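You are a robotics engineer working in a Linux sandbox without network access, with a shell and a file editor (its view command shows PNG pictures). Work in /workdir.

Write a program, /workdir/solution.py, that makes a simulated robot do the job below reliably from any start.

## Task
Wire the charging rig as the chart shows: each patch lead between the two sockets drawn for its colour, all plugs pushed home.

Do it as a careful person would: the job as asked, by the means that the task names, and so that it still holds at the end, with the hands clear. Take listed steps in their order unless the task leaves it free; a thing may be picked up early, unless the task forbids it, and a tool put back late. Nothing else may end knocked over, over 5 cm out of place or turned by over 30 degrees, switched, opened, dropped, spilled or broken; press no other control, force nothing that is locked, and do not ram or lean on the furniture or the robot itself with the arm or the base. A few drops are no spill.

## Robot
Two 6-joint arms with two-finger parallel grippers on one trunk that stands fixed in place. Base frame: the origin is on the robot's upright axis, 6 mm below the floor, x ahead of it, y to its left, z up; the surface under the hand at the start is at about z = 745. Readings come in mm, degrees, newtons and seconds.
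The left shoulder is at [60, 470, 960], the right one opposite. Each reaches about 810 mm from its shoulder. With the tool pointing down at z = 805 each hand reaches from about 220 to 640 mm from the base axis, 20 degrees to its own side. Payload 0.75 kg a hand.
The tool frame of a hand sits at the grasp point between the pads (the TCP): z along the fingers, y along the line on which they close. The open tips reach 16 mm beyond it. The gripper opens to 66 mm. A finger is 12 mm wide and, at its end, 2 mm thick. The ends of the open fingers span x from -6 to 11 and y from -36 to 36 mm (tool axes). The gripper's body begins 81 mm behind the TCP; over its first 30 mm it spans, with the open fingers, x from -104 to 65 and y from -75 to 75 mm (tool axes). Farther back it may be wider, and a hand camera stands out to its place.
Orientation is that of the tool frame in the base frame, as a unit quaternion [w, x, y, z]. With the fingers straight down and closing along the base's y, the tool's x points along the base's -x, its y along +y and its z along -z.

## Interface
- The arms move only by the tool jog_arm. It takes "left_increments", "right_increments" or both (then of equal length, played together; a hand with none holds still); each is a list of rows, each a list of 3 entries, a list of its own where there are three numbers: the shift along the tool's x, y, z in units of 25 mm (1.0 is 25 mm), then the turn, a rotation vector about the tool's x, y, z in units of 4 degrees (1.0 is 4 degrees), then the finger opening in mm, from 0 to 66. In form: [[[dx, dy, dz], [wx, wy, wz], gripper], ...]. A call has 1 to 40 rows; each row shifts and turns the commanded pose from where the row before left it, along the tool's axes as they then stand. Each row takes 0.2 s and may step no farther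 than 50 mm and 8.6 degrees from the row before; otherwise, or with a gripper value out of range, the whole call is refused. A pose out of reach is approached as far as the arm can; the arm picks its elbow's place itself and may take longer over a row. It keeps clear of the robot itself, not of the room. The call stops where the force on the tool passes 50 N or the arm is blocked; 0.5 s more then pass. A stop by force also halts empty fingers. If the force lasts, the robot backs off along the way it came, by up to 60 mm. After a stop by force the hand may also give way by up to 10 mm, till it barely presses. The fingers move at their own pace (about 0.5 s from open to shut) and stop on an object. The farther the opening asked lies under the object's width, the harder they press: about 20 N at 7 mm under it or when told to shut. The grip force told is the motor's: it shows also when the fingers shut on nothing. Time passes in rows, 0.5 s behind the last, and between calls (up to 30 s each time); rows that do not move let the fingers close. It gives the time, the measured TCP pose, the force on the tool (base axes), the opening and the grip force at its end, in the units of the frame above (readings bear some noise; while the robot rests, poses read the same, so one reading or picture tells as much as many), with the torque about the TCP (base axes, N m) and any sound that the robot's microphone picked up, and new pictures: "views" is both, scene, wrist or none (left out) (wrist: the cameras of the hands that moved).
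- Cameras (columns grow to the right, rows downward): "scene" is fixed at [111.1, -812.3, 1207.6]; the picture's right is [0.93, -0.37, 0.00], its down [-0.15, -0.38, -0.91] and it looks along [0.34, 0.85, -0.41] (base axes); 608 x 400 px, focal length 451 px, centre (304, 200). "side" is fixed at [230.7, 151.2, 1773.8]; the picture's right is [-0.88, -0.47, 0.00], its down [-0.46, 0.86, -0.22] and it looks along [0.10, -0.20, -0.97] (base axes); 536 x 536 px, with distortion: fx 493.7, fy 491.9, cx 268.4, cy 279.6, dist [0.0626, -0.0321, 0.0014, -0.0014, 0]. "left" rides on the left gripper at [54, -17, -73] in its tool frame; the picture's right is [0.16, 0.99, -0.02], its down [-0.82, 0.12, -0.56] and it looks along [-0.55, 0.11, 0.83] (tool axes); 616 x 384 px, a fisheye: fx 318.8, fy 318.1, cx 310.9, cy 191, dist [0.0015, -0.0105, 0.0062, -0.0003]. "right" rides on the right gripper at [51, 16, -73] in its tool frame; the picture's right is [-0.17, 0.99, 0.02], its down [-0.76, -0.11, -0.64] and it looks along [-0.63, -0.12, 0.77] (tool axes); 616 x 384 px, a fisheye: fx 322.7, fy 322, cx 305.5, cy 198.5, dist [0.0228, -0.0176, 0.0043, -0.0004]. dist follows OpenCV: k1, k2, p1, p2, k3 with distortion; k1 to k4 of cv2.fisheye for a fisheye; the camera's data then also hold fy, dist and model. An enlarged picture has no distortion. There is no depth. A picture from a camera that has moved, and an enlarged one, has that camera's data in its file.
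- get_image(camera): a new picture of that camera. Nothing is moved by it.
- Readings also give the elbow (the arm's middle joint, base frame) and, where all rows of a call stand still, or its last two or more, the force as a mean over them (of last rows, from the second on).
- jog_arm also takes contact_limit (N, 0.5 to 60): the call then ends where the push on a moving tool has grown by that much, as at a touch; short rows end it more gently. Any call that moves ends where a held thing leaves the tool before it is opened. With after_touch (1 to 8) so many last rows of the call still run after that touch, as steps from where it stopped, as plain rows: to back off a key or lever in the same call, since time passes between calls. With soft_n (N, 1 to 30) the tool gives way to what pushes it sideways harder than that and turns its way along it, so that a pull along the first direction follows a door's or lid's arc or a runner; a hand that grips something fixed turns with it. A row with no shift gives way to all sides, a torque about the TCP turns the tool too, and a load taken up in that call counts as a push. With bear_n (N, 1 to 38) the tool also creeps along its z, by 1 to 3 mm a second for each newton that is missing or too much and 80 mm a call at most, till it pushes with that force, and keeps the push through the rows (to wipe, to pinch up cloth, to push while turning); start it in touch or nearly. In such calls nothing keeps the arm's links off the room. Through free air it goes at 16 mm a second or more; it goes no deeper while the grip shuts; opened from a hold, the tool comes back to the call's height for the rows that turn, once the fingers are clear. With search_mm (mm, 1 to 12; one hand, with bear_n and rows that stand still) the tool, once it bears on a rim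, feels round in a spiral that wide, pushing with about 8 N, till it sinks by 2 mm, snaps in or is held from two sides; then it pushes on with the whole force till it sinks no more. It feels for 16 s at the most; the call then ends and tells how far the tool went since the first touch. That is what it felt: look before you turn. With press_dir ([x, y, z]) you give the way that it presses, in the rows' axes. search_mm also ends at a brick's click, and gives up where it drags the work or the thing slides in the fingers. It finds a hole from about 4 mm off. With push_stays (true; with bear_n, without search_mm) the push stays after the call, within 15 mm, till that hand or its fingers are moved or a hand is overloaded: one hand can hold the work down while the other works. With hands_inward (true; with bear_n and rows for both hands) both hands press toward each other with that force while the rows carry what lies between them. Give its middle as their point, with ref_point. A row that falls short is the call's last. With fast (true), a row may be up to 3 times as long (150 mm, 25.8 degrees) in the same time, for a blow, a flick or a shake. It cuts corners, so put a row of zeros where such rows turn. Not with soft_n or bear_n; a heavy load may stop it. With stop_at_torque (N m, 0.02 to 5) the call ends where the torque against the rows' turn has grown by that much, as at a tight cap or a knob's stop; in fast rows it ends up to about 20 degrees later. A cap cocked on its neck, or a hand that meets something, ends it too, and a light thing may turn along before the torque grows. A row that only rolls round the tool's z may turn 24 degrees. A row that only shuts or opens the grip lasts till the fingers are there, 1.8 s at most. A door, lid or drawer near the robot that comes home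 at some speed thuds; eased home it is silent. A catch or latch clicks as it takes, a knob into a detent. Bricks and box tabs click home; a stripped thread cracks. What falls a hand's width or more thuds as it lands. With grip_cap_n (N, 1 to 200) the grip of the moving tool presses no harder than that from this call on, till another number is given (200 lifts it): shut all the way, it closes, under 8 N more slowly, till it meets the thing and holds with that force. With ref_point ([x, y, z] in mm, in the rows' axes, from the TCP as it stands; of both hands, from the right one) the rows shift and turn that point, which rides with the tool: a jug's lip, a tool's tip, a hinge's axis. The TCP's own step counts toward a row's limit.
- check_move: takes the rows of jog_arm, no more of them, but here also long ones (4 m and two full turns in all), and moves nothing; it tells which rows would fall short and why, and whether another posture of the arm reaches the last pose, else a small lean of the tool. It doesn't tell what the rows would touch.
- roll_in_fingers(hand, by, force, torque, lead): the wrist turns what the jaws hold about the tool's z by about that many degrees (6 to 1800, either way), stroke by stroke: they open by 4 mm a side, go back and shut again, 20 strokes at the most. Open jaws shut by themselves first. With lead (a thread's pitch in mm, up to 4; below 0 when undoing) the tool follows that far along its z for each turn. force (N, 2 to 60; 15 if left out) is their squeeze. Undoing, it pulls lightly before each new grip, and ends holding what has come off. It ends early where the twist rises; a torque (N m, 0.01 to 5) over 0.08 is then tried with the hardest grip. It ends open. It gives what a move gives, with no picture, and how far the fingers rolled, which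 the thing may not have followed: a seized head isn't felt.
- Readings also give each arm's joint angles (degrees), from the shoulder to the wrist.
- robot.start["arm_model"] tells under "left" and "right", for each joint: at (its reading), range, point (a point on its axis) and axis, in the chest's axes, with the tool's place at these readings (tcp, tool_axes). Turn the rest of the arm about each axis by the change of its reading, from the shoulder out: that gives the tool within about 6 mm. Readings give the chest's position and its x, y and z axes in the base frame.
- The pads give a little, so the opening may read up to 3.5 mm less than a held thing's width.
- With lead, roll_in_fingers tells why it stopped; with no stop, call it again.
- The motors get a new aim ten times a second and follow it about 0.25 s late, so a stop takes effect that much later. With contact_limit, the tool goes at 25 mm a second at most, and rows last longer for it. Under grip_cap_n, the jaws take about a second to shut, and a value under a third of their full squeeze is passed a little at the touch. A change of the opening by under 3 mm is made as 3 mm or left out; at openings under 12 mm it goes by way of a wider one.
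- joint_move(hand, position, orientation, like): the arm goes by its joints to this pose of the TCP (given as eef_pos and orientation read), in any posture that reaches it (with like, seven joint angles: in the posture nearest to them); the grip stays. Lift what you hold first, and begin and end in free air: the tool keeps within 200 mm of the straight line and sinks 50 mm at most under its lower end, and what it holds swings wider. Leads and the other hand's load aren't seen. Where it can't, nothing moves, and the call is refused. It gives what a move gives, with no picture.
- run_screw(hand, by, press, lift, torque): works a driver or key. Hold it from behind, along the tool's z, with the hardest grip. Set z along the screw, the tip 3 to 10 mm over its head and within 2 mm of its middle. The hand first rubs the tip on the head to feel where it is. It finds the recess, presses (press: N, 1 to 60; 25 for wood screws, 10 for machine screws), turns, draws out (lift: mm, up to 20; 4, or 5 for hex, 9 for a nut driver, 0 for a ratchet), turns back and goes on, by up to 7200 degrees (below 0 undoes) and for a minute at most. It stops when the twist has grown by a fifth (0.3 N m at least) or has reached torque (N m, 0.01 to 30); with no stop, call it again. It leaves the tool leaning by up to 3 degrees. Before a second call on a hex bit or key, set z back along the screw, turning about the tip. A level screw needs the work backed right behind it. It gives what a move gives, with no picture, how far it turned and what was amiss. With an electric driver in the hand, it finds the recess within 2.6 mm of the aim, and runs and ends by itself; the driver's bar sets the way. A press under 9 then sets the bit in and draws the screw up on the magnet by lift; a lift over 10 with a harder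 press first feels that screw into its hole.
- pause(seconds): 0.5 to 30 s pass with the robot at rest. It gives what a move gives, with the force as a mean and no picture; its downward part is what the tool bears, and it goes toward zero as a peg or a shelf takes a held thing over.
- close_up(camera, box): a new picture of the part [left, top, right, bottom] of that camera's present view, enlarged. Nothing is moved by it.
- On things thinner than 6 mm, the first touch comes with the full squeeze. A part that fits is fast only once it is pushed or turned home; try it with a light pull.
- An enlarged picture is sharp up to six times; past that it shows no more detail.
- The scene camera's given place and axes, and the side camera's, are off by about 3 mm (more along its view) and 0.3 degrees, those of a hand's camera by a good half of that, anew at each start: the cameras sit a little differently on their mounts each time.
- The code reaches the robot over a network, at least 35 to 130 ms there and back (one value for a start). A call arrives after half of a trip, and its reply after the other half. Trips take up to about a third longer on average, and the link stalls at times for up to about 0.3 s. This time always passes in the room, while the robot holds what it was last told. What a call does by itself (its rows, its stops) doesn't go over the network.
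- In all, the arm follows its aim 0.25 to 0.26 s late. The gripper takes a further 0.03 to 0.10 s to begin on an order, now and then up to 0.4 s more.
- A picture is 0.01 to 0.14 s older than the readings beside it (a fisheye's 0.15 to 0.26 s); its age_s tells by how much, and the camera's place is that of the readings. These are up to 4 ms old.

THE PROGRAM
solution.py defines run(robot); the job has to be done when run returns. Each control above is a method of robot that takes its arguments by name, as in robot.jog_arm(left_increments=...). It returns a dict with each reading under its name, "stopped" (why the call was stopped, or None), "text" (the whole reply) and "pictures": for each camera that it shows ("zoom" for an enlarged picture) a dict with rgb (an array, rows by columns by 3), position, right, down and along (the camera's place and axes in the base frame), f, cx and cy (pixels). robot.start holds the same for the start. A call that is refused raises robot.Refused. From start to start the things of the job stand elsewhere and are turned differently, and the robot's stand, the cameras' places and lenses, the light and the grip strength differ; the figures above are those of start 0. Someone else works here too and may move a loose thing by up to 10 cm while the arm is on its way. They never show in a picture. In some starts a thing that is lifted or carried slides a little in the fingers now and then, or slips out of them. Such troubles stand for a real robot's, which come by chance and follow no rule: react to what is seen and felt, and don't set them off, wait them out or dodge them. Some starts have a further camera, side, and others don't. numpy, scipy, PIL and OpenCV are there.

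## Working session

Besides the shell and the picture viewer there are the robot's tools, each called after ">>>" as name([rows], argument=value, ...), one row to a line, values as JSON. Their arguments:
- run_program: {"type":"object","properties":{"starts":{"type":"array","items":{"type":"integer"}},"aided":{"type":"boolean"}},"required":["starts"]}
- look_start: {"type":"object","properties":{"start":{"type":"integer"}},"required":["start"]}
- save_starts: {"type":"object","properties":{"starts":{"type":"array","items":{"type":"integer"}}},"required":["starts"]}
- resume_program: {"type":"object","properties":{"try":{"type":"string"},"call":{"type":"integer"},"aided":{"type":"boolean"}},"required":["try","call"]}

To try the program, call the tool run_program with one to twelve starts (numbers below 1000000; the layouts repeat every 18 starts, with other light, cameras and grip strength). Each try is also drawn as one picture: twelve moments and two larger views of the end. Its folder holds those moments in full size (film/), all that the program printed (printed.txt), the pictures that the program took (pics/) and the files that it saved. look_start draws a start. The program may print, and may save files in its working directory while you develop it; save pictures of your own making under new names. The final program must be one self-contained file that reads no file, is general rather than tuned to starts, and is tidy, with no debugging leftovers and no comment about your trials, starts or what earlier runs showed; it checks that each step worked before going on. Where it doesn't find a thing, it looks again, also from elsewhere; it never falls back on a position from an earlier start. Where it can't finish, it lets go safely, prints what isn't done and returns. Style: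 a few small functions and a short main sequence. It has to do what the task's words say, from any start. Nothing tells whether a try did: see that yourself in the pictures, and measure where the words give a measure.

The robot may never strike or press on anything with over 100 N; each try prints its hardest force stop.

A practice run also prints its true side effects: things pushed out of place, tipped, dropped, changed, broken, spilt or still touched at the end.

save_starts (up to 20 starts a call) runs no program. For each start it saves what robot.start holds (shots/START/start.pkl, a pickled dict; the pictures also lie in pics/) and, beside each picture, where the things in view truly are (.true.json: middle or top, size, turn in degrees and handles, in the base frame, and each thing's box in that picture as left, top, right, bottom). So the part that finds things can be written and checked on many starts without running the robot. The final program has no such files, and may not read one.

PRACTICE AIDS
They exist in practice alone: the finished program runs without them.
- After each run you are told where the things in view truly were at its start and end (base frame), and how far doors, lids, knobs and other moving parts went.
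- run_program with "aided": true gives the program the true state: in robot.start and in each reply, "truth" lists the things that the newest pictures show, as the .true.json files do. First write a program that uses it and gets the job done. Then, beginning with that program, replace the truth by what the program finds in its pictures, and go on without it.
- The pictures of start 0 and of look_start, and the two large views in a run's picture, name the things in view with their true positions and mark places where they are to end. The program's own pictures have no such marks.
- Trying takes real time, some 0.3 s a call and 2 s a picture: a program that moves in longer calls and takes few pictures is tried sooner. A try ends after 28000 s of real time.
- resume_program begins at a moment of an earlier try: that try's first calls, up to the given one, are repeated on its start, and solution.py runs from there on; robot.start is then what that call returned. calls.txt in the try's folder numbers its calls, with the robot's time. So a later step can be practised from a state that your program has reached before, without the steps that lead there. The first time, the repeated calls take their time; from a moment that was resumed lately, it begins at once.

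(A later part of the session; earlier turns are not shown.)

>>> run_program(starts=[0], aided=true)

```text
start 0: the program ran to its end; ended at 49 s after 57 calls; force stops 0; side effects: none; picture: runs/002_start0/film.png
truly, at the start (base frame, mm): red patch lead middle [380.0, 96.0, 749.0]; red patch plug middle [471.0, 149.0, 752.0], turned -73.0 degrees; red patch plug middle [480.0, 95.0, 752.0], turned -74.0 degrees; yellow patch lead middle [392.0, 309.0, 748.0]; yellow patch plug middle [497.0, 294.0, 752.0], turned -112.0 degrees; yellow patch plug middle [478.0, 246.0, 752.0], turned -112.0 degrees; purple patch lead middle [338.0, -138.0, 748.0]; purple patch plug middle [439.0, -121.0, 752.0], turned -95.0 degrees; purple patch plug middle [434.0, -173.0, 752.0], turned -95.0 degrees; black patch lead middle [360.0, 9.0, 749.0]; black patch plug middle [458.0, -29.0, 752.0], turned -124.0 degrees; black patch plug middle [430.0, -74.0, 752.0], turned -127.0 degrees; blue patch lead middle [280.0, -362.0, 749.0]; blue patch plug middle [378.0, -331.0, 752.0], turned -87.0 degrees; blue patch plug middle [379.0, -383.0, 752.0], turned -89.0 degrees; green patch lead middle [296.0, -291.0, 748.0]
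truly, at the end (base frame, mm): red patch lead middle [380.0, 96.0, 749.0]; red patch plug middle [471.0, 149.0, 752.0], turned -73.0 degrees; red patch plug middle [480.0, 95.0, 752.0], turned -74.0 degrees; yellow patch lead middle [392.0, 309.0, 748.0]; yellow patch plug middle [497.0, 294.0, 752.0], turned -112.0 degrees; yellow patch plug middle [478.0, 246.0, 752.0], turned -112.0 degrees; purple patch lead middle [338.0, -138.0, 748.0]; purple patch plug middle [439.0, -121.0, 752.0], turned -95.0 degrees; purple patch plug middle [434.0, -173.0, 752.0], turned -95.0 degrees; black patch lead middle [360.0, 9.0, 749.0]; black patch plug middle [458.0, -29.0, 752.0], turned -124.0 degrees; black patch plug middle [430.0, -74.0, 752.0], turned -127.0 degrees; blue patch lead middle [280.0, -362.0, 749.0]; blue patch plug middle [378.0, -331.0, 752.0], turned -87.0 degrees; blue patch plug middle [379.0, -383.0, 752.0], turned -89.0 degrees; green patch lead middle [296.0, -291.0, 748.0]
 34.7, 0.0, 96.4, -40.6, 33.3, 77.7]
left 30.6 cmd [472. 148. 798.] err [-1.6 -0.2  4.7] [-0.5 -0.3  0.1] F [-4.3, 4.7, 1.9] None [46.0, 34.8, 0.0, 96.4, -40.5, 33.3, 77.6]
left 31.4 cmd [473. 148. 798.] err [-1.4 -0.8  4.5] [-0.6 -0.3 -0. ] F [-5.7, 5.8, 2.7] None [45.9, 34.9, 0.0, 96.0, -40.3, 33.3, 77.1]
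left 32.2 cmd [474. 148. 798.] err [-1.1 -1.5  4.1] [-0.6 -0.3 -0. ] F [-5.8, 5.2, 2.4] None [45.8, 35.1, 0.0, 95.7, -40.1, 33.3, 76.9]
left 33.0 cmd [475. 148. 798.] err [-1.9 -1.6  4.2] [-0.6 -0.3  0.1] F [-6.3, 5.8, 1.7] None [45.8, 35.2, 0.0, 95.7, -40.1, 33.3, 76.9]
left 33.8 cmd [476. 148. 798.] err [-1.4 -2.1  5.1] [-0.8 -0.3 -0.1] F [-5.7, 5.4, 1.5] None [45.7, 35.2, 0.0, 95.4, -39.8, 33.3, 76.5]
left 34.5 cmd [475. 148. 798.] err [-0.3 -2.1  5.1] [-0.9 -0.3  0.1] F [-2.0, 2.6, 2.4] None [45.7, 35.2, 0.0, 95.4, -39.8, 33.3, 76.7]
left 35.3 cmd [474. 148. 798.] err [ 0.7 -2.1  5.1] [-0.9 -0.3  0.1] F [-1.2, 2.5, 1.2] None [45.7, 35.2, 0.0, 95.4, -39.8, 33.3, 76.7]
left 36.1 cmd [473. 148. 798.] err [ 1.7 -2.1  5.1] [-0.9 -0.3  0.1] F [0.9, -0.3, 0.4] None [45.7, 35.2, 0.0, 95.4, -39.8, 33.3, 76.7]
left 36.9 cmd [472. 148. 798.] err [ 2.6 -1.5  4.6] [-0.8 -0.3  0.3] F [2.5, -1.8, 2.1] None [45.7, 35.2, 0.0, 95.5, -40.1, 33.3, 77.0]
left 37.7 cmd [471. 148. 798.] err [ 1.8 -0.4  3.3] [-0.6 -0.3  0.2] F [2.7, -3.4, 1.1] None [45.8, 35.2, 0.0, 95.8, -40.4, 33.3, 77.4]
left 38.5 cmd [470. 148. 798.] err [ 1.9 -1.   2.8] [-0.6 -0.3  0.3] F [1.9, -2.7, 0.6] None [45.9, 35.2, 0.0, 95.9, -40.5, 33.3, 77.7]
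left 39.3 cmd [469. 148. 798.] err [ 2.8 -1.   2.8] [-0.6 -0.3  0.3] F [2.0, -2.8, 0.7] None [45.9, 35.2, 0.0, 95.9, -40.5, 33.3, 77.7]
left 40.0 cmd [468. 148. 798.] err [ 1.4 -0.8  1.4] [-0.6 -0.1  0.3] F [2.5, -3.1, 0.6] None [46.1, 35.2, 0.0, 96.3, -40.7, 33.3, 78.1]
left 42.4 cmd [380. 250. 950.] err [ 1.5 -3.7 -4.9] [-0.1  0.5 -0. ] F [4.3, -5.0, -0.9] None [45.0, -1.5, 0.0, 119.8, -30.1, 43.9, 63.7]
right 44.5 cmd [ 400. -100.  950.] err [ 1.  -1.6  6.6] [ 0.2 -0.  -0.4] F [0.0, -0.8, 2.3] None [56.8, 19.2, 0.0, 89.0, -29.5, 57.8, 70.0]
right 45.6 cmd [ 450. -100.  920.] err [0.1 2.1 6.3] [ 0.8 -0.3 -0.2] F [0.5, 1.5, 2.5] None [56.2, 25.0, 0.0, 92.8, -53.3, 46.9, 89.4]
right 47.2 cmd [ 440. -150.  830.] err [ 2.   3.9 10.9] [ 0.6 -0.9 -0.2] F [0.3, 1.4, 2.0] None [49.1, 27.5, 0.0, 100.8, -39.6, 36.8, 78.6]
right 48.3 cmd [ 470. -150.  800.] err [-1.6  1.3  5. ] [ 0.5 -0.5  0.4] F [-5.9, -5.4, 0.3] None [43.3, 35.6, 0.0, 90.5, -21.1, 40.3, 57.5]
```

```bash
cd /workdir; ls runs/002_start0 runs/002_start0/*/; cat runs/002_start0/printed.txt; head -20 runs/002_start0/calls.txt
```

```text
runs/002_start0:
calls.txt
film
film.png
log.pkl
pics
printed.txt
solution.py

runs/002_start0/film/:
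00_0s.png
01_4s.png
02_7s.png
03_12s.png
04_18s.png
05_23s.png
06_29s.png
07_35s.png
08_40s.png
09_46s.png
10_48s.png
11_49s.png

runs/002_start0/pics/:
000_left.json
000_left.png
000_right.json
000_right.png
000_scene.json
000_scene.png
000_side.json
000_side.png
002_left.json
002_left.png
003_left.json
003_left.png
003_scene.json
003_scene.png
004_left.json
004_left.png
005_zoom.json
005_zoom.png
006_left.json
006_left.png
006_scene.json
006_scene.png
007_zoom.json
007_zoom.png
056_left.json
056_left.png
057_right.json
057_right.png
058_right.json
058_right.png
060_right.json
060_right.png
061_zoom.json
061_zoom.png
062_right.json
062_right.png
062_scene.json
062_scene.png
063_zoom.json
063_zoom.png
064_side.json
064_side.png
left 0.8 cmd [ 344.9   81.3 1001.6] err [-0.5  0.7  0. ] [ 0.1 -0.  -0. ] F [-2.5, 2.9, -2.5] None [53.8, 25.9, 0.0, 64.6, 0.0, 90.5, 53.7]
t: 0.8
left_eef_pos: [344.4, 82.0, 1001.6]
left_orientation: [-0.004, 0.001, 1.0, 0.007]
left_ft_force: [-2.5, 2.9, -2.5]
left_mean force: [-2.13, 2.34, -1.68]
left_ft_torque: [-0.27, -0.13, -0.03]
left_opening: 66.0
left_grip_force: 0.1
left_joint angles: [53.8, 25.9, 0.0, 64.6, 0.0, 90.5, 53.7]
left_elbow: [168.9, 321.2, 1203.7]
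right_eef_pos: [358.1, -216.3, 1069.5]
right_orientation: [-0.004, 0.0, 1.0, -0.003]
right_ft_force: [0.4, -1.0, 0.2]
right_mean force: [-0.17, -0.4, -0.51]
right_ft_torque: [0.01, -0.02, 0.02]
right_opening: 66.0
right_grip_force: 0.0
right_joint angles: [40.3, 6.7, 0.0, 79.8, 0.1, 94.0, 40.3]
right_elbow: [131.9, -409.0, 1251.0]
left joints allow a turn about the tool's z of: [220.0, -120.0]
chest position: [0.1, -0.1, 960.1]
chest axes: [[1.0, 0.0, 0.0], [0.0, 1.0, 0.0], [0.0, 0.0, 1.0]] dict_keys(['stopped', 'text', 't', 'left_eef_pos', 'left_orientation', 'left_ft_force', 'left_mean force', 'left_ft_torque', 'left_opening', 'left_grip_force', 'left_joint angles', 'left_elbow', 'right_eef_pos', 'right_orientation', 'right_ft_force', 'right_mean force', 'right_ft_torque', 'right_opening', 'right_grip_force', 'right_joint angles', 'right_elbow', "left joints allow a turn about the tool's z of", 'chest position', 'chest axes', 'truth', 'pictures'])
left 2.2 cmd [380. 150. 950.] err [-0.5 -2.3 -8.8] [0.9 0.9 0.2] F [8.1, -8.0, 0.4] None [45.2, 22.0, 0.0, 82.4, 0.0, 76.9, 45.4]
left 3.8 cmd [400. 150. 900.] err [-0.9 -0.3 -4.3] [0.3 0.9 0.6] F [3.7, -5.8, 0.3] None [53.1, 17.7, 0.0, 104.0, -33.6, 45.5, 74.7]
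left 5.2 cmd [440. 150. 830.] err [-3.4  1.7  5.7] [-0.2  0.1  0.2] F [-5.7, 5.1, 0.9] None [48.9, 27.2, 0.0, 102.2, -39.0, 36.5, 78.0]
2.58 times; it has an f, cx and cy of its own dict_keys(['stopped', 'text', '2.58 times; it has an f, cx and cy of its own', 'truth', 'pictures']) {'position': array([355.4, 135.3, 870.9]), 'right': array([-0.2,  1. , -0.1]), 'down': array([0.4, 0.1, 0.9]), 'along': array([ 0.9,  0.1, -0.4]), 'f': 821.2, 'cx': 310.6, 'cy': 280.9, 'age_s': 0.223} (616, 616, 3)
left 6.8 cmd [470. 150. 800.] err [-2.2 -1.3  5.8] [-0.6 -0.3  0.2] F [-3.1, 1.4, 2.2] None [46.1, 34.0, 0.0, 97.1, -40.5, 33.4, 77.8]
left 7.6 cmd [470. 151. 800.] err [-1.7 -2.1  5.9] [-0.6 -0.3  0.2] F [-1.4, 0.7, 2.3] None [46.1, 34.0, 0.0, 97.1, -40.6, 33.3, 77.8]
left 8.4 cmd [470. 152. 800.] err [-1.4 -2.7  6. ] [-0.6 -0.3  0.2] F [-2.0, 1.2, 2.3] None [46.0, 34.0, 0.0, 97.1, -40.6, 33.3, 77.8]
left 9.2 cmd [470. 153. 800.] err [ 0.  -2.3  5.8] [-0.6 -0.3  0.2] F [-2.8, 3.0, 2.5] None [45.8, 34.0, 0.0, 97.1, -40.6, 33.2, 77.5]
left 10.0 cmd [470. 154. 800.] err [ 0.2 -3.6  5.8] [-0.8 -0.4  0.2] F [0.3, -1.1, 1.8] None [45.8, 34.0, 0.0, 97.1, -40.6, 33.1, 77.5]
left 10.8 cmd [470. 155. 800.] err [ 1.7 -3.4  6.2] [-0.8 -0.5  0.2] F [1.7, -2.5, 2.3] None [45.5, 34.0, 0.0, 97.1, -40.7, 32.8, 77.5]
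left 11.6 cmd [470. 156. 800.] err [ 0.4 -2.7  4.2] [-0.6 -0.3  0.2] F [2.2, -3.6, 1.4] None [45.5, 34.0, 0.0, 97.5, -40.8, 32.7, 77.5]
left 12.3 cmd [470. 155. 800.] err [ 0.4 -1.3  3.9] [-0.6 -0.3  0.2] F [0.7, -0.9, 1.8] None [45.5, 34.0, 0.0, 97.6, -40.8, 32.7, 77.5]
left 13.1 cmd [470. 154. 800.] err [ 0.4 -0.3  3.9] [-0.6 -0.3  0.2] F [-3.8, 3.4, 1.2] None [45.5, 34.0, 0.0, 97.6, -40.8, 32.7, 77.5]
left 13.9 cmd [470. 153. 800.] err [-0.4  0.1  4. ] [-0.6 -0.3  0.1] F [-3.6, 4.8, 1.8] None [45.6, 34.0, 0.0, 97.6, -40.8, 32.7, 77.5]
left 14.7 cmd [470. 152. 800.] err [-0.3 -0.4  4.8] [-0.7 -0.3  0. ] F [-5.3, 5.4, 1.8] None [45.7, 34.0, 0.0, 97.4, -40.7, 32.8, 77.5]
left 15.5 cmd [470. 151. 800.] err [-0.1 -0.1  4.8] [-0.7 -0.3  0. ] F [-5.1, 5.2, 0.8] None [45.7, 34.0, 0.0, 97.2, -40.6, 32.9, 77.5]
left 16.2 cmd [470. 150. 800.] err [0.5 0.4 5.2] [-0.9 -0.4  0.2] F [-5.8, 6.2, 0.9] None [45.7, 34.1, 0.0, 97.0, -40.5, 32.9, 77.5]
left 17.0 cmd [470. 149. 800.] err [ 0.7 -0.1  5.5] [-0.9 -0.4  0.2] F [-5.5, 6.4, 1.6] None [45.8, 34.3, 0.0, 96.7, -40.3, 33.1, 77.4]
left 17.9 cmd [470. 148. 800.] err [0.6 0.5 5.6] [-0.9 -0.4  0.2] F [-5.2, 6.2, 1.5] None [45.9, 34.3, 0.0, 96.6, -40.3, 33.2, 77.4]
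left 18.7 cmd [470. 148. 801.] err [ 0.4 -0.1  4.1] [-0.6 -0.2  0.2] F [-4.6, 6.0, 1.5] None [45.9, 34.4, 0.0, 96.5, -40.1, 33.4, 77.2]
left 19.5 cmd [470. 148. 802.] err [-0.5 -0.8  3.1] [-0.7 -0.3 -0.1] F [-4.0, 6.0, 2.2] None [46.1, 34.4, 0.0, 96.5, -40.1, 33.5, 77.2]
left 20.3 cmd [470. 148. 803.] err [-1.  -0.5  1.9] [-0.6 -0.1  0.2] F [-2.9, 4.9, 0.7] None [46.1, 34.4, 0.0, 96.5, -40.0, 33.6, 77.2]
left 21.1 cmd [470. 148. 804.] err [-1.4 -0.5  0.6] [-0.5 -0.   0.2] F [-4.2, 4.5, -0.3] None [46.1, 34.4, 0.0, 96.5, -39.8, 33.7, 77.0]
left 21.8 cmd [470. 148. 805.] err [-1.3 -0.6 -0.2] [-0.4  0.1  0.1] F [-2.4, 3.6, -0.4] None [46.1, 34.4, 0.0, 96.4, -39.7, 33.8, 76.8]
left 22.6 cmd [470. 148. 806.] err [-1.3 -0.6 -1.2] [-0.4  0.1  0.1] F [-1.7, 3.7, 0.3] None [46.1, 34.4, 0.0, 96.4, -39.7, 33.8, 76.8]
left 23.4 cmd [470. 148. 805.] err [-1.3 -0.6 -0.2] [-0.4  0.1  0.1] F [-2.6, 4.5, 0.2] None [46.1, 34.4, 0.0, 96.4, -39.7, 33.8, 76.8]
left 24.2 cmd [470. 148. 804.] err [-1.3 -0.7  0.8] [-0.4  0.1  0.1] F [-4.0, 4.6, 0.8] None [46.1, 34.4, 0.0, 96.4, -39.7, 33.8, 76.8]
left 25.0 cmd [470. 148. 803.] err [-1.3 -0.7  1.9] [-0.4  0.1  0.1] F [-3.1, 2.6, 2.1] None [46.1, 34.4, 0.0, 96.4, -39.6, 33.8, 76.8]
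left 25.8 cmd [470. 148. 802.] err [-0.8 -0.7  3.1] [-0.4 -0.1  0.1] F [-1.4, 1.2, 1.4] None [46.1, 34.4, 0.0, 96.4, -40.0, 33.8, 77.1]
left 26.7 cmd [470. 148. 801.] err [ 0.  -0.3  4.3] [-0.5 -0.2  0.1] F [-2.7, 1.3, 2.5] None [46.0, 34.4, 0.0, 96.4, -40.1, 33.6, 77.1]
left 27.5 cmd [470. 148. 800.] err [ 0.3 -0.4  5.4] [-0.6 -0.3  0.2] F [-1.7, 1.5, 3.0] None [46.0, 34.4, 0.0, 96.4, -40.2, 33.5, 77.2]
left 28.2 cmd [470. 148. 799.] err [ 0.4 -0.5  6. ] [-0.6 -0.3  0.2] F [-1.6, 1.9, 3.2] None [46.0, 34.4, 0.0, 96.4, -40.3, 33.5, 77.3]
left 29.0 cmd [470. 148. 798.] err [ 0.6 -0.7  6.5] [-0.6 -0.4  0.2] F [-1.0, 0.0, 2.5] None [46.0, 34.5, 0.0, 96.4, -40.5, 33.3, 77.7]
left 29.8 cmd [471. 148. 798.] err [-0.5 -0.7  5.2] [-0.7 -0.3  0. ] F [-3.6, 2.8, 2.2] None [46.0, 34.7, 0.0, 96.4, -40.6, 33.3, 77.7]
left 30.6 cmd [472. 148. 798.] err [-1.6 -0.2  4.7] [-0.5 -0.3  0.1] F [-4.3, 4.7, 1.9] None [46.0, 34.8, 0.0, 96.4, -40.5, 33.3, 77.6]
left 31.4 cmd [473. 148. 798.] err [-1.4 -0.8  4.5] [-0.6 -0.3 -0. ] F [-5.7, 5.8, 2.7] None [45.9, 34.9, 0.0, 96.0, -40.3, 33.3, 77.1]
left 32.2 cmd [474. 148. 798.] err [-1.1 -1.5  4.1] [-0.6 -0.3 -0. ] F [-5.8, 5.2, 2.4] None [45.8, 35.1, 0.0, 95.7, -40.1, 33.3, 76.9]
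left 33.0 cmd [475. 148. 798.] err [-1.9 -1.6  4.2] [-0.6 -0.3  0.1] F [-6.3, 5.8, 1.7] None [45.8, 35.2, 0.0, 95.7, -40.1, 33.3, 76.9]
left 33.8 cmd [476. 148. 798.] err [-1.4 -2.1  5.1] [-0.8 -0.3 -0.1] F [-5.7, 5.4, 1.5] None [45.7, 35.2, 0.0, 95.4, -39.8, 33.3, 76.5]
left 34.5 cmd [475. 148. 798.] err [-0.3 -2.1  5.1] [-0.9 -0.3  0.1] F [-2.0, 2.6, 2.4] None [45.7, 35.2, 0.0, 95.4, -39.8, 33.3, 76.7]
left 35.3 cmd [474. 148. 798.] err [ 0.7 -2.1  5.1] [-0.9 -0.3  0.1] F [-1.2, 2.5, 1.2] None [45.7, 35.2, 0.0, 95.4, -39.8, 33.3, 76.7]
left 36.1 cmd [473. 148. 798.] err [ 1.7 -2.1  5.1] [-0.9 -0.3  0.1] F [0.9, -0.3, 0.4] None [45.7, 35.2, 0.0, 95.4, -39.8, 33.3, 76.7]
left 36.9 cmd [472. 148. 798.] err [ 2.6 -1.5  4.6] [-0.8 -0.3  0.3] F [2.5, -1.8, 2.1] None [45.7, 35.2, 0.0, 95.5, -40.1, 33.3, 77.0]
left 37.7 cmd [471. 148. 798.] err [ 1.8 -0.4  3.3] [-0.6 -0.3  0.2] F [2.7, -3.4, 1.1] None [45.8, 35.2, 0.0, 95.8, -40.4, 33.3, 77.4]
left 38.5 cmd [470. 148. 798.] err [ 1.9 -1.   2.8] [-0.6 -0.3  0.3] F [1.9, -2.7, 0.6] None [45.9, 35.2, 0.0, 95.9, -40.5, 33.3, 77.7]
left 39.3 cmd [469. 148. 798.] err [ 2.8 -1.   2.8] [-0.6 -0.3  0.3] F [2.0, -2.8, 0.7] None [45.9, 35.2, 0.0, 95.9, -40.5, 33.3, 77.7]
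left 40.0 cmd [468. 148. 798.] err [ 1.4 -0.8  1.4] [-0.6 -0.1  0.3] F [2.5, -3.1, 0.6] None [46.1, 35.2, 0.0, 96.3, -40.7, 33.3, 78.1]
left 42.4 cmd [380. 250. 950.] err [ 1.5 -3.7 -4.9] [-0.1  0.5 -0. ] F [4.3, -5.0, -0.9] None [45.0, -1.5, 0.0, 119.8, -30.1, 43.9, 63.7]
right 44.5 cmd [ 400. -100.  950.] err [ 1.  -1.6  6.6] [ 0.2 -0.  -0.4] F [0.0, -0.8, 2.3] None [56.8, 19.2, 0.0, 89.0, -29.5, 57.8, 70.0]
right 45.6 cmd [ 450. -100.  920.] err [0.1 2.1 6.3] [ 0.8 -0.3 -0.2] F [0.5, 1.5, 2.5] None [56.2, 25.0, 0.0, 92.8, -53.3, 46.9, 89.4]
right 47.2 cmd [ 440. -150.  830.] err [ 2.   3.9 10.9] [ 0.6 -0.9 -0.2] F [0.3, 1.4, 2.0] None [49.1, 27.5, 0.0, 100.8, -39.6, 36.8, 78.6]
right 48.3 cmd [ 470. -150.  800.] err [-1.6  1.3  5. ] [ 0.5 -0.5  0.4] F [-5.9, -5.4, 0.3] None [43.3, 35.6, 0.0, 90.5, -21.1, 40.3, 57.5]
1 0.8 s jog_arm
2 2.2 s jog_arm
3 3.8 s jog_arm
4 5.2 s jog_arm
5 5.2 s close_up
6 6.8 s jog_arm
7 6.8 s close_up
8 7.6 s jog_arm
9 8.4 s jog_arm
10 9.2 s jog_arm
11 10.0 s jog_arm
12 10.8 s jog_arm
13 11.6 s jog_arm
14 12.3 s jog_arm
15 13.1 s jog_arm
16 13.9 s jog_arm
17 14.7 s jog_arm
18 15.5 s jog_arm
19 16.2 s jog_arm
20 17.0 s jog_arm
```

View /workdir/runs/002_start0/film.png

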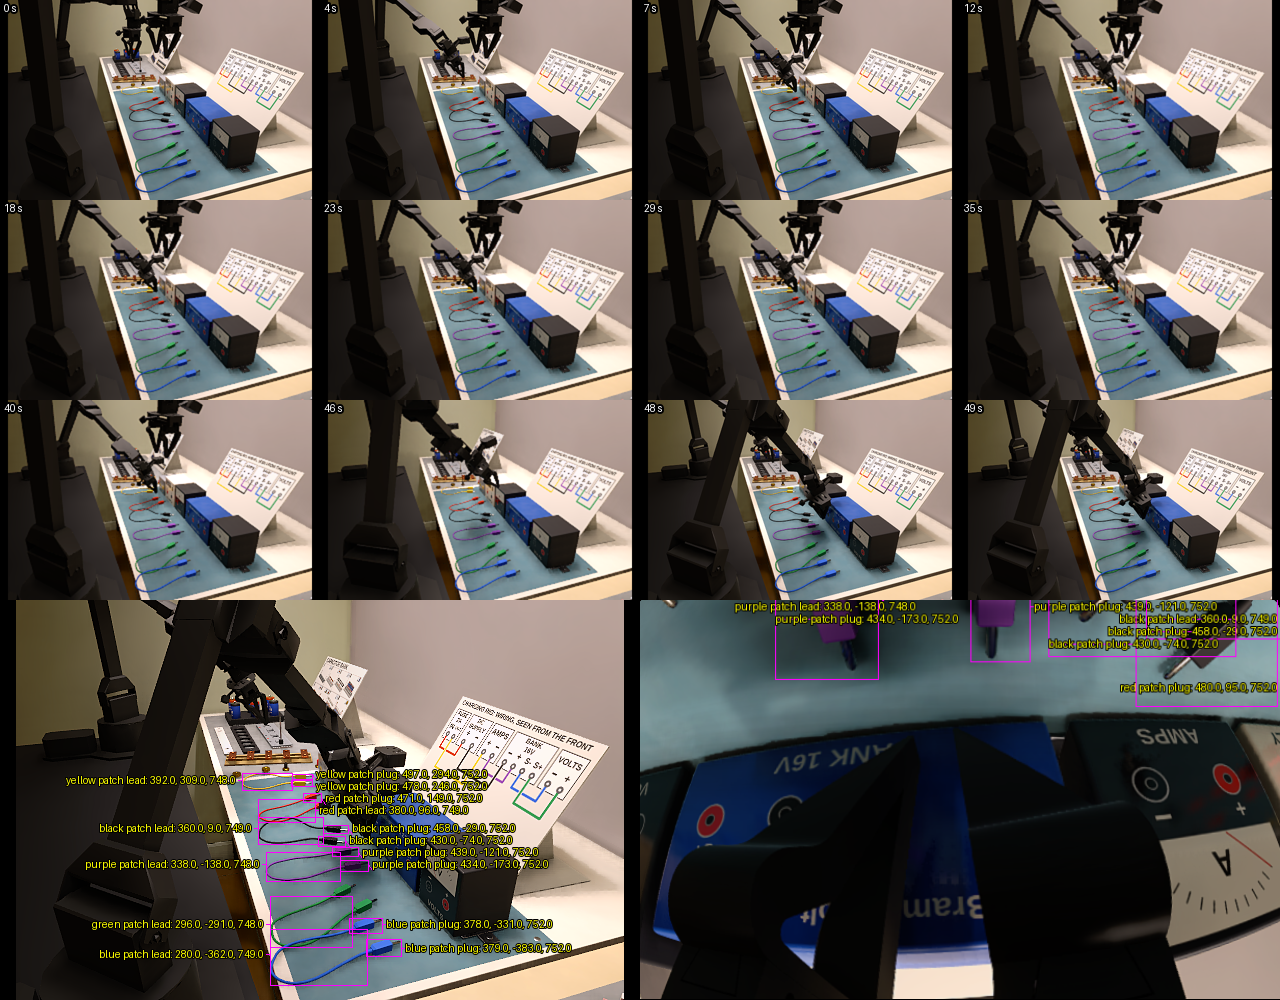

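```bash
cd /workdir && cat > mont.py <<'EOF'
#!/usr/bin/env python3
import sys,os,numpy as np,cv2
def mont(files,out,cols=3,rot=True,scale=1.0):
    ims=[]
    for f in files:
        im=cv2.imread(f) if isinstance(f,str) else np.ascontiguousarray(f)
        if isinstance(f,str):
            if rot and 'scene' not in f and 'side' not in f and 'film' not in f: im=np.ascontiguousarray(im[::-1,::-1])
            if scale!=1: im=cv2.resize(im,None,fx=scale,fy=scale,interpolation=cv2.INTER_AREA)
            cv2.putText(im,os.path.basename(f),(3,14),0,0.5,(0,255,255),1)
        elif scale!=1: im=cv2.resize(im,None,fx=scale,fy=scale,interpolation=cv2.INTER_AREA)
        ims.append(im)
    h=max(i.shape[0] for i in ims);w=max(i.shape[1] for i in ims)
    rows=(len(ims)+cols-1)//cols
    hs=[max(i.shape[0] for i in ims[r*cols:(r+1)*cols]) for r in range(rows)]
    o=np.zeros((sum(hs),cols*w,3),np.uint8)
    for k,i in enumerate(ims):
        y=sum(hs[:k//cols]);x=(k%cols)*w
        o[y:y+i.shape[0],x:x+i.shape[1]]=i
    cv2.imwrite(out,o)
if __name__=='__main__':
    mont(sys.argv[4:],sys.argv[1],int(sys.argv[2]),scale=float(sys.argv[3]))
EOF
cd runs/002_start0/pics && python3 /workdir/mont.py /workdir/tmp/m.png 3 1 002_left.png 003_left.png 004_left.png 006_left.png 056_left.png 057_right.png 058_right.png 060_right.png 062_right.png 005_zoom.png 007_zoom.png 061_zoom.png
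```

```text
(no output)
```

View /workdir/tmp/m.png

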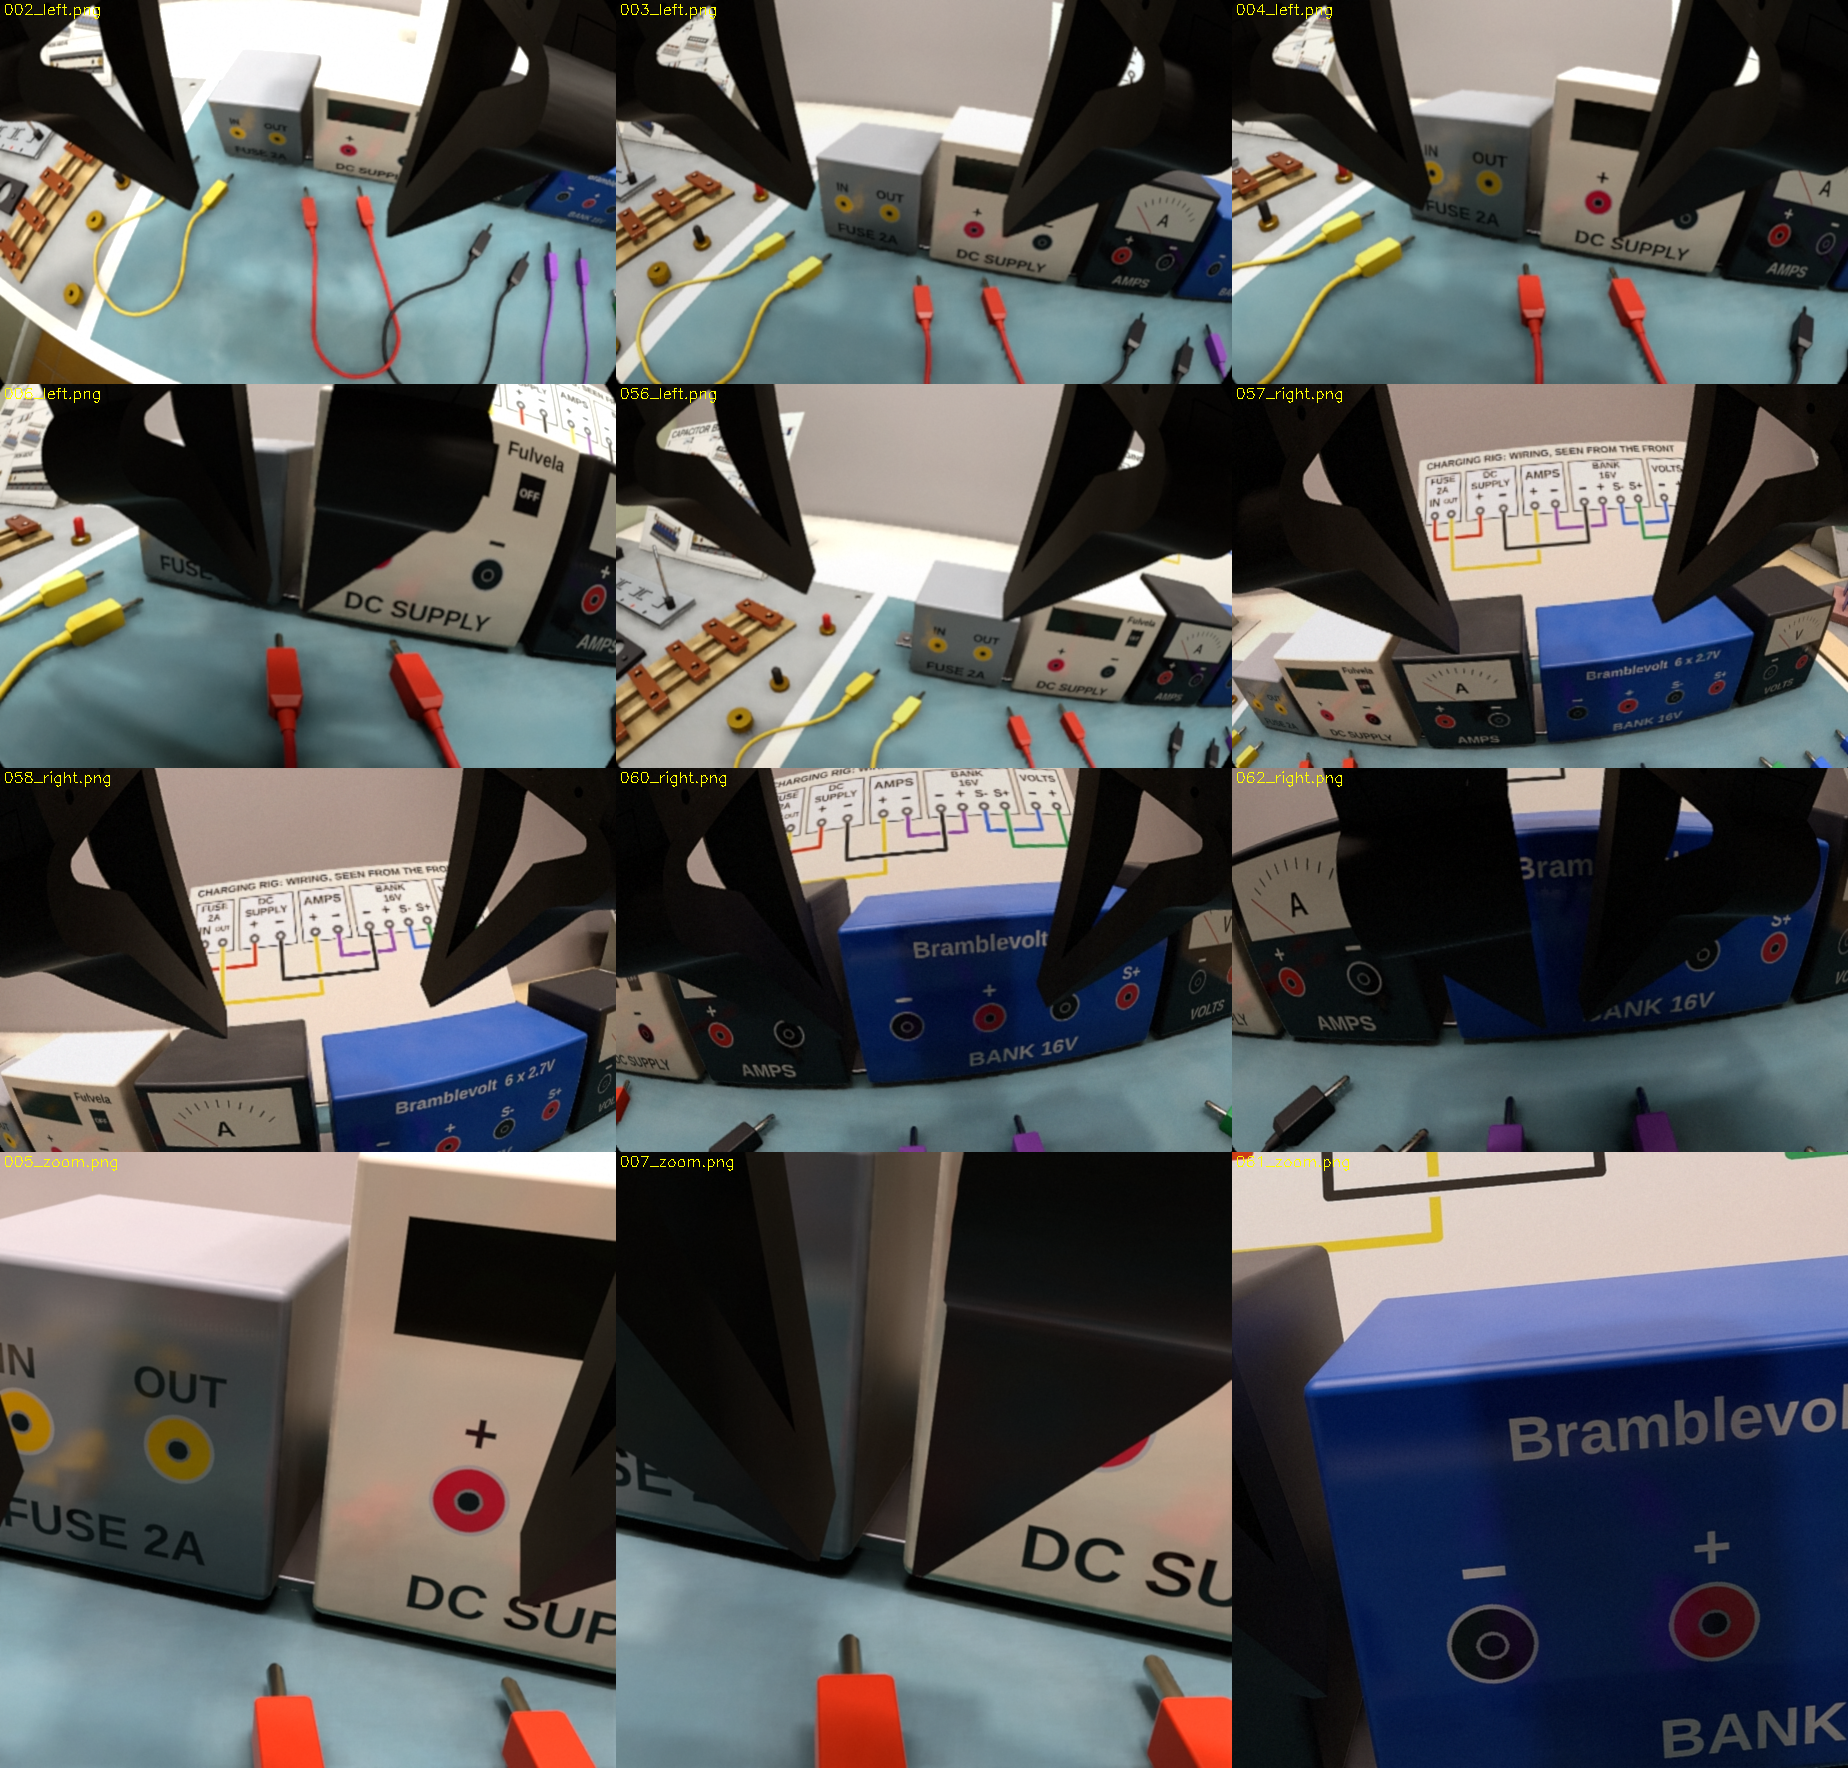

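```bash
cd /workdir && cat > dev.py <<'EOF'
import numpy as np,pickle,cv2,json,glob
from scipy.spatial.transform import Rotation as Rot
from scipy.optimize import least_squares
np.set_printoptions(precision=2,suppress=True,linewidth=200)
def camR(p): 
    M=np.array([p['right'],p['down'],p['along']],float).T
    U,_,V=np.linalg.svd(M);return U@V
def projc(p,X):
    X=np.asarray(X,float)
    f=p['f'];fy=p.get('fy',f)
    if p.get('model')=='fisheye':
        r=np.hypot(X[...,0],X[...,1]);th=np.arctan2(r,X[...,2]);k=p['dist']
        td=th*(1+k[0]*th**2+k[1]*th**4+k[2]*th**6+k[3]*th**8)
        s=td/np.maximum(r,1e-9);x=X[...,0]*s;y=X[...,1]*s
    else:
        x=X[...,0]/X[...,2];y=X[...,1]/X[...,2]
        if p.get('model')=='radial':
            k1,k2,p1,p2,k3=p['dist'];r2=x*x+y*y;s=1+k1*r2+k2*r2**2+k3*r2**3
            x,y=x*s+2*p1*x*y+p2*(r2+2*x*x),y*s+p1*(r2+2*y*y)+2*p2*x*y
    return np.stack([p['cx']+f*x,p['cy']+fy*y],-1)
def proj(p,X,C=None,R=None):
    C=p['position'] if C is None else C;R=camR(p) if R is None else R
    return projc(p,(np.asarray(X)-C)@R)
def pose(r,h):
    q=r[h+'_orientation']
    return np.array(r[h+'_eef_pos']),Rot.from_quat(list(q[1:])+[q[0]]).as_matrix()
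def corners(t):
    a=np.radians(t['yaw']+90);d=np.array([np.cos(a),np.sin(a),0]);n=np.array([-d[1],d[0],0]);z=np.array([0,0,1.])
    s=np.array(t['size'])/2
    return np.array([t['centre']+i*s[2]*d+j*s[0]*n+k*s[1]*z for i in(-1,1) for j in(-1,1) for k in(-1,1)])
EOF
python3 -c "
from dev import *
L=pickle.load(open('runs/002_start0/log.pkl','rb'))
print(L[0]['truth'] and type(L[0]['truth'])); print(L[1]['truth']); print(L[4]['truth'])
" | cut -c1-3000
python3 -c "
from dev import *
for i in range(18):
  d=pickle.load(open(f'shots/{i}/start.pkl','rb'))
  for h in ['left','right']:
    p=d['pictures'][h];T=[t for t in json.load(open(f'shots/{i}/pics/000_{h}.true.json'))['things'] if 'plug' in t['name'] and 'box' in t and min(t['box'])>0 and t['box'][2]<615 and t['box'][3]<383]
    if len(T)<4: continue
    P,M=pose(d,h)
    def res(x):
        D=Rot.from_rotvec(M@np.radians(x[3:])).as_matrix();C=P+M@x[:3]+D@(p['position']-P);R=D@camR(p)
        o=[]
        for t in T:
            u=proj(p,corners(t),C,R);o+=list(np.r_[u.min(0),u.max(0)]-t['box'])
        return np.array(o)
    s=least_squares(res,np.zeros(6),loss='soft_l1')
    print(i,h,len(T),s.x,np.std(s.fun).round(2),np.sqrt(np.diag(np.linalg.inv(s.jac.T@s.jac)))*.4)
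"
```

```text
<class 'list'>
[{'name': 'red patch lead', 'centre': [380.0, 96.0, 749.0], 'corners': [[455.0, 87.0, 752.0], [446.0, 141.0, 752.0], [327.0, 106.0, 750.0], [334.0, 62.0, 752.0]], 'top_z': 752.0}, {'name': 'red patch plug', 'centre': [471.0, 149.0, 752.0], 'size': [12.0, 12.0, 55.0], 'yaw': -73.0, 'tilt': 90, 'foot_top_z': [745.0, 758.0]}, {'name': 'red patch plug', 'centre': [480.0, 95.0, 752.0], 'size': [12.0, 12.0, 55.0], 'yaw': -74.0, 'tilt': 90, 'foot_top_z': [745.0, 758.0]}, {'name': 'yellow patch lead', 'centre': [392.0, 309.0, 748.0], 'corners': [[473.0, 304.0, 752.0], [376.0, 365.0, 747.0], [337.0, 287.0, 747.0], [453.0, 256.0, 752.0]], 'top_z': 752.0}, {'name': 'yellow patch plug', 'centre': [497.0, 294.0, 752.0], 'size': [12.0, 12.0, 55.0], 'yaw': -112.0, 'tilt': 90, 'foot_top_z': [745.0, 758.0]}, {'name': 'yellow patch plug', 'centre': [478.0, 246.0, 752.0], 'size': [12.0, 12.0, 55.0], 'yaw': -112.0, 'tilt': 90, 'foot_top_z': [745.0, 758.0]}, {'name': 'purple patch lead', 'centre': [338.0, -138.0, 748.0], 'corners': [[407.0, -170.0, 752.0], [412.0, -119.0, 752.0], [288.0, -110.0, 747.0], [286.0, -154.0, 747.0]], 'top_z': 752.0}, {'name': 'purple patch plug', 'centre': [439.0, -121.0, 752.0], 'size': [12.0, 12.0, 55.0], 'yaw': -95.0, 'tilt': 90, 'foot_top_z': [745.0, 758.0]}, {'name': 'purple patch plug', 'centre': [434.0, -173.0, 752.0], 'size': [12.0, 12.0, 55.0], 'yaw': -95.0, 'tilt': 90, 'foot_top_z': [745.0, 758.0]}, {'name': 'black patch lead', 'centre': [360.0, 9.0, 749.0], 'corners': [[436.0, -14.0, 752.0], [344.0, 65.0, 749.0], [300.0, -4.0, 747.0], [409.0, -58.0, 752.0]], 'top_z': 752.0}, {'name': 'black patch plug', 'centre': [458.0, -29.0, 752.0], 'size': [12.0, 12.0, 55.0], 'yaw': -124.0, 'tilt': 90, 'foot_top_z': [745.0, 758.0]}, {'name':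 'black patch plug', 'centre': [430.0, -74.0, 752.0], 'size': [12.0, 12.0, 55.0], 'yaw': -127.0, 'tilt': 90, 'foot_top_z': [745.0, 758.0]}, {'name': 'blue patch lead', 'centre': [280.0, -362.0, 749.0], 'corners': [[352.0, -383.0, 752.0], [351.0, -333.0, 752.0], [232.0, -340.0, 750.0], [228.0, -386.0, 747.0]], 'top_z': 752.0}, {'name': 'blue patch plug', 'centre': [378.0, -331.0, 752.0], 'size': [12.0, 12.0, 55.0], 'yaw': -87.0, 'tilt': 89, 'foot_top_z': [745.0, 758.0]}, {'name': 'blue patch plug', 'centre': [379.0, -383.0, 752.0], 'size': [12.0, 12.0, 55.0], 'yaw': -89.0, 'tilt': 90, 'foot_top_z': [745.0, 758.0]}, {'name': 'green patch lead', 'centre': [296.0, -291.0, 748.0], 'corners': [[371.0, -295.0, 752.0], [357.0, -246.0, 752.0], [247.0, -273.0, 747.0], [254.0, -325.0, 747.0]], 'top_z': 752.0}]
[{'name': 'red patch lead', 'centre': [380.0, 96.0, 749.0], 'corners': [[455.0, 87.0, 752.0], [446.0, 141.0, 752.0], [327.0, 106.0, 750.0], [334.0, 62.0, 752.0]], 'top_z': 752.0}, {'name': 'red patch plug', 'centre': [471.0, 149.0, 752.0], 'size': [12.0, 12.0, 55.0], 'yaw': -73.0, 'tilt': 90, 'foot_top_z': [745.0, 758.0]}, {'name': 'red patch plug', 'centre': [480.0, 95.0, 752.0], 'size': [12.0, 12.0, 55.0], 'yaw': -74.0, 'tilt': 90, 'foot_top_z': [745.0, 758.0]}, {'name': 'yellow patch lead', 'centre': [392.0, 309.0, 748.0], 'corners': [[473.0, 304.0, 752.0], [376.0, 365.0, 747.0], [337.0, 287.0, 747.0], [453.0, 256.0, 752.0]], 'top_z': 752.0}, {'name': 'yellow patch plug', 'centre': [497.0, 294.0, 752.0], 'size': [12.0, 12.0, 55.0], 'yaw': -112.0, 'tilt': 90, 'foot_top_z': [745.0, 758.0]}, {'name': 'yellow patch plug', 'centre': [478.0, 246.0, 752.0], 'size': [12.0, 12.0, 55.0], 'yaw': -112.0, 'tilt': 90, 'foot_top_z': [745.0, 758.0]}, {'name': 'purple patch lead', 'centre':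 [338.0, -138.0, 748.0], 'corners': [[407.0, -170.0, 752.0], [412.0, -119.0, 752.0], [288.0, -110.0, 747.0], [286.0, -154.0, 747.0]], 'top_z': 752.0}, {'name': 'purple patch plug', 'centre': [439.0, -121.0, 752.0], 'size': [12.0, 12.0, 55.0], 'yaw': -95.0, 'tilt': 90, 'foot_top_z': [745.0, 758.0]}, {'name': 'purple patch plug', 'centre': [434.0, -173.0, 752.0], 'size': [12.0, 12.0, 55.0], 'yaw': -95.0, 'tilt': 90, 'foot_top_z': [745.0, 758.0]}, {'name': 'black patch lead', 'centre': [360.0, 9.0, 749.0], 'corners': [[436.0, -14.0, 752.0], [344.0, 65.0, 749.0], [300.0, -4.0, 747.0], [409.0, -58.0, 752.0]], 'top_z': 752.0}, {'name': 'black patch plug', 'centre': [458.0, -29.0, 752.0], 'size': [12.0, 12.0, 55.0], 'yaw': -124.0, 'tilt': 90, 'foot_top_z': [745.0, 758.0]}, {'name': 'black patch plug', 'centre': [430.0, -74.0, 752.0], 'size': [12.0, 12.0, 55.0], 'yaw': -127.0, 'tilt': 90, 'foot_top_z': [745.0, 758.0]}, {'name': 'blue patch lead', 'centre': [280.0, -362.0, 749.0], 'corners': [[352.0, -383.0, 752.0], [351.0, -333.0, 752.0], [232.0, -340.0, 750.0], [228.0, -386.0, 747.0]], 'top_z': 752.0}, {'name': 'blue patch plug', 'centre': [378.0, -331.0, 752.0], 'size': [12.0, 12.0, 55.0], 'yaw': -87.0, 'tilt': 89, 'foot_top_z': [745.0, 758.0]}, {'name': 'blue patch plug', 'centre': [379.0, -383.0, 752.0], 'size': [12.0, 12.0, 55.0], 'yaw': -89.0, 'tilt': 90, 'foot_top_z': [745.0, 758.0]}, {'name': 'green patch lead', 'centre': [296.0, -291.0, 748.0], 'corners': [[371.0, -295.0, 752.0], [357.0, -246.0, 752.0], [247.0, -273.0, 747.0], [254.0, -325.0, 747.0]], 'top_z': 752.0}]
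0 left 7 [ 61.39   8.54  33.93   4.09 -12.88   0.75] 3.37 [2.95 1.68 2.96 0.3  0.79 0.18]
0 right 10 [12.43  4.79  1.77 -1.84 -2.06 -2.66] 1.31 [5.59 1.19 1.25 0.23 0.99 0.07]
1 left 10 [ 67.57   9.53  27.26   1.28 -11.6    3.31] 1.99 [3.99 1.27 2.78 0.16 0.68 0.08]
1 right 5 [35.53 -0.66  8.88  1.13 -2.87  0.2 ] 2.23 [5.53 2.56 3.85 0.29 1.03 0.17]
2 left 10 [ 73.51  -7.07  34.25   0.71 -16.53   6.09] 5.16 [4.23 1.82 3.38 0.22 0.89 0.16]
2 right 8 [101.26  16.07  39.8    5.34 -18.19  -0.55] 6.6 [7.23 6.44 9.06 0.89 1.53 0.61]
3 left 9 [ 24.5  -13.82   1.41   2.19  -2.31   0.85] 4.55 [2.41 1.08 1.3  0.12 0.46 0.08]
3 right 9 [40.99  3.66 17.93  1.14 -8.79  0.68] 3.21 [4.34 2.65 3.05 0.28 0.82 0.17]
4 left 7 [ 52.42 -12.75  20.59   0.8   -8.58   0.33] 3.61 [2.92 1.07 2.21 0.18 0.66 0.1 ]
4 right 5 [ 45.12  -5.56  33.1    3.05 -11.95  -2.5 ] 1.6 [3.88 3.8  3.41 0.41 0.78 0.24]
5 left 9 [28.65 -6.16  6.31  1.53 -3.2  -3.35] 4.27 [3.2  2.38 1.55 0.32 0.59 0.16]
5 right 8 [24.56 12.16  5.66  1.27 -7.87  1.18] 5.82 [2.19 1.31 0.99 0.2  0.5  0.1 ]
6 left 6 [ 56.87  16.96  25.93   0.07 -14.17   0.46] 2.5 [4.9  5.1  5.54 0.75 1.26 0.51]
6 right 9 [31.94  2.19 15.81  0.69 -6.43  0.66] 2.31 [2.58 3.49 1.98 0.41 0.42 0.21]
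7 left 10 [ 0.62 -3.26 -7.35 -0.    0.56  1.09] 1.8 [4.61 1.66 1.24 0.24 0.79 0.08]
7 right 7 [42.33 -2.75 24.48  2.16 -9.07 -1.15] 3.41 [2.88 2.32 2.14 0.31 0.59 0.23]
8 left 9 [52.04 19.82 32.36  3.91 -9.26 -0.17] 3.43 [3.18 1.31 3.24 0.21 0.74 0.13]
8 right 6 [-90.46  -5.48 -23.28   0.95  20.42  -0.77] 5.63 [15.1   2.52  1.03  0.41  2.67  0.2 ]
9 left 8 [ 95.81  -0.87  38.96  -1.04 -14.07  -2.18] 4.01 [4.03 1.46 2.93 0.19 0.81 0.11]
9 right 7 [ 84.63  11.5   43.51  -0.97 -16.04  -1.57] 2.75 [3.25 2.25 2.74 0.27 0.65 0.17]
10 left 7 [27.73  1.46  7.47 -2.42 -7.17  4.56] 3.03 [2.19 3.75 1.55 0.5  0.45 0.27]
10 right 7 [28.74  6.63  7.24  0.34 -3.27  4.9 ] 2.65 [2.94 1.39 1.4  0.23 0.62 0.09]
11 left 7 [20.32 -1.49 -1.66  0.71 -1.63  1.91] 1.8 [7.09 2.66 1.89 0.34 1.05 0.16]
11 right 5 [ 46.15  10.56  16.19   5.38 -13.48  -1.11] 5.69 [4.55 2.04 2.66 0.34 1.15 0.16]
12 left 8 [27.29 -4.79  7.55 -1.53 -3.56  1.69] 5.75 [2.68 1.47 1.74 0.25 0.65 0.15]
12 right 8 [ 38.42   1.29  27.59  -0.08 -11.9    1.95] 5.74 [2.17 1.09 2.18 0.16 0.54 0.13]
13 left 7 [ 92.72   7.41  62.56  -0.07 -19.41  -0.08] 2.39 [4.09 1.5  3.41 0.2  0.85 0.16]
13 right 6 [ 73.61   0.73  27.2   -1.53 -11.61   1.42] 4.99 [3.18 4.32 2.47 0.72 0.86 0.35]
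14 left 10 [-131.46   -7.77  -22.29   -0.81   25.47    3.39] 8.01 [4.94 1.06 0.61 0.14 0.94 0.07]
14 right 8 [39.94  8.48  9.74  3.31 -8.72  0.38] 2.55 [2.45 1.59 1.22 0.23 0.48 0.13]
15 left 6 [-15.24  22.36 -39.65   3.46   6.09  -2.76] 4.9 [10.48  6.05  5.97  0.81  1.8   0.45]
15 right 8 [24.64  8.65 11.12 -0.14 -2.38  1.16] 4.78 [3.44 1.49 2.22 0.17 0.6  0.11]
16 left 9 [32.96  1.69 10.13 -3.13 -9.32  6.81] 3.61 [1.9  1.43 0.83 0.18 0.44 0.1 ]
16 right 8 [-5.62 11.24 -8.75  3.63 -1.36  0.4 ] 5.07 [1.97 1.2  1.2  0.21 0.43 0.09]
17 left 8 [37.78 -4.56 16.6  -2.97 -6.27  0.84] 6.89 [3.39 1.58 2.54 0.19 0.67 0.12]
17 right 7 [ 58.49   5.31  14.02   0.47 -10.32  -2.14] 2.88 [5.1  3.49 4.3  0.52 1.1  0.23]
```

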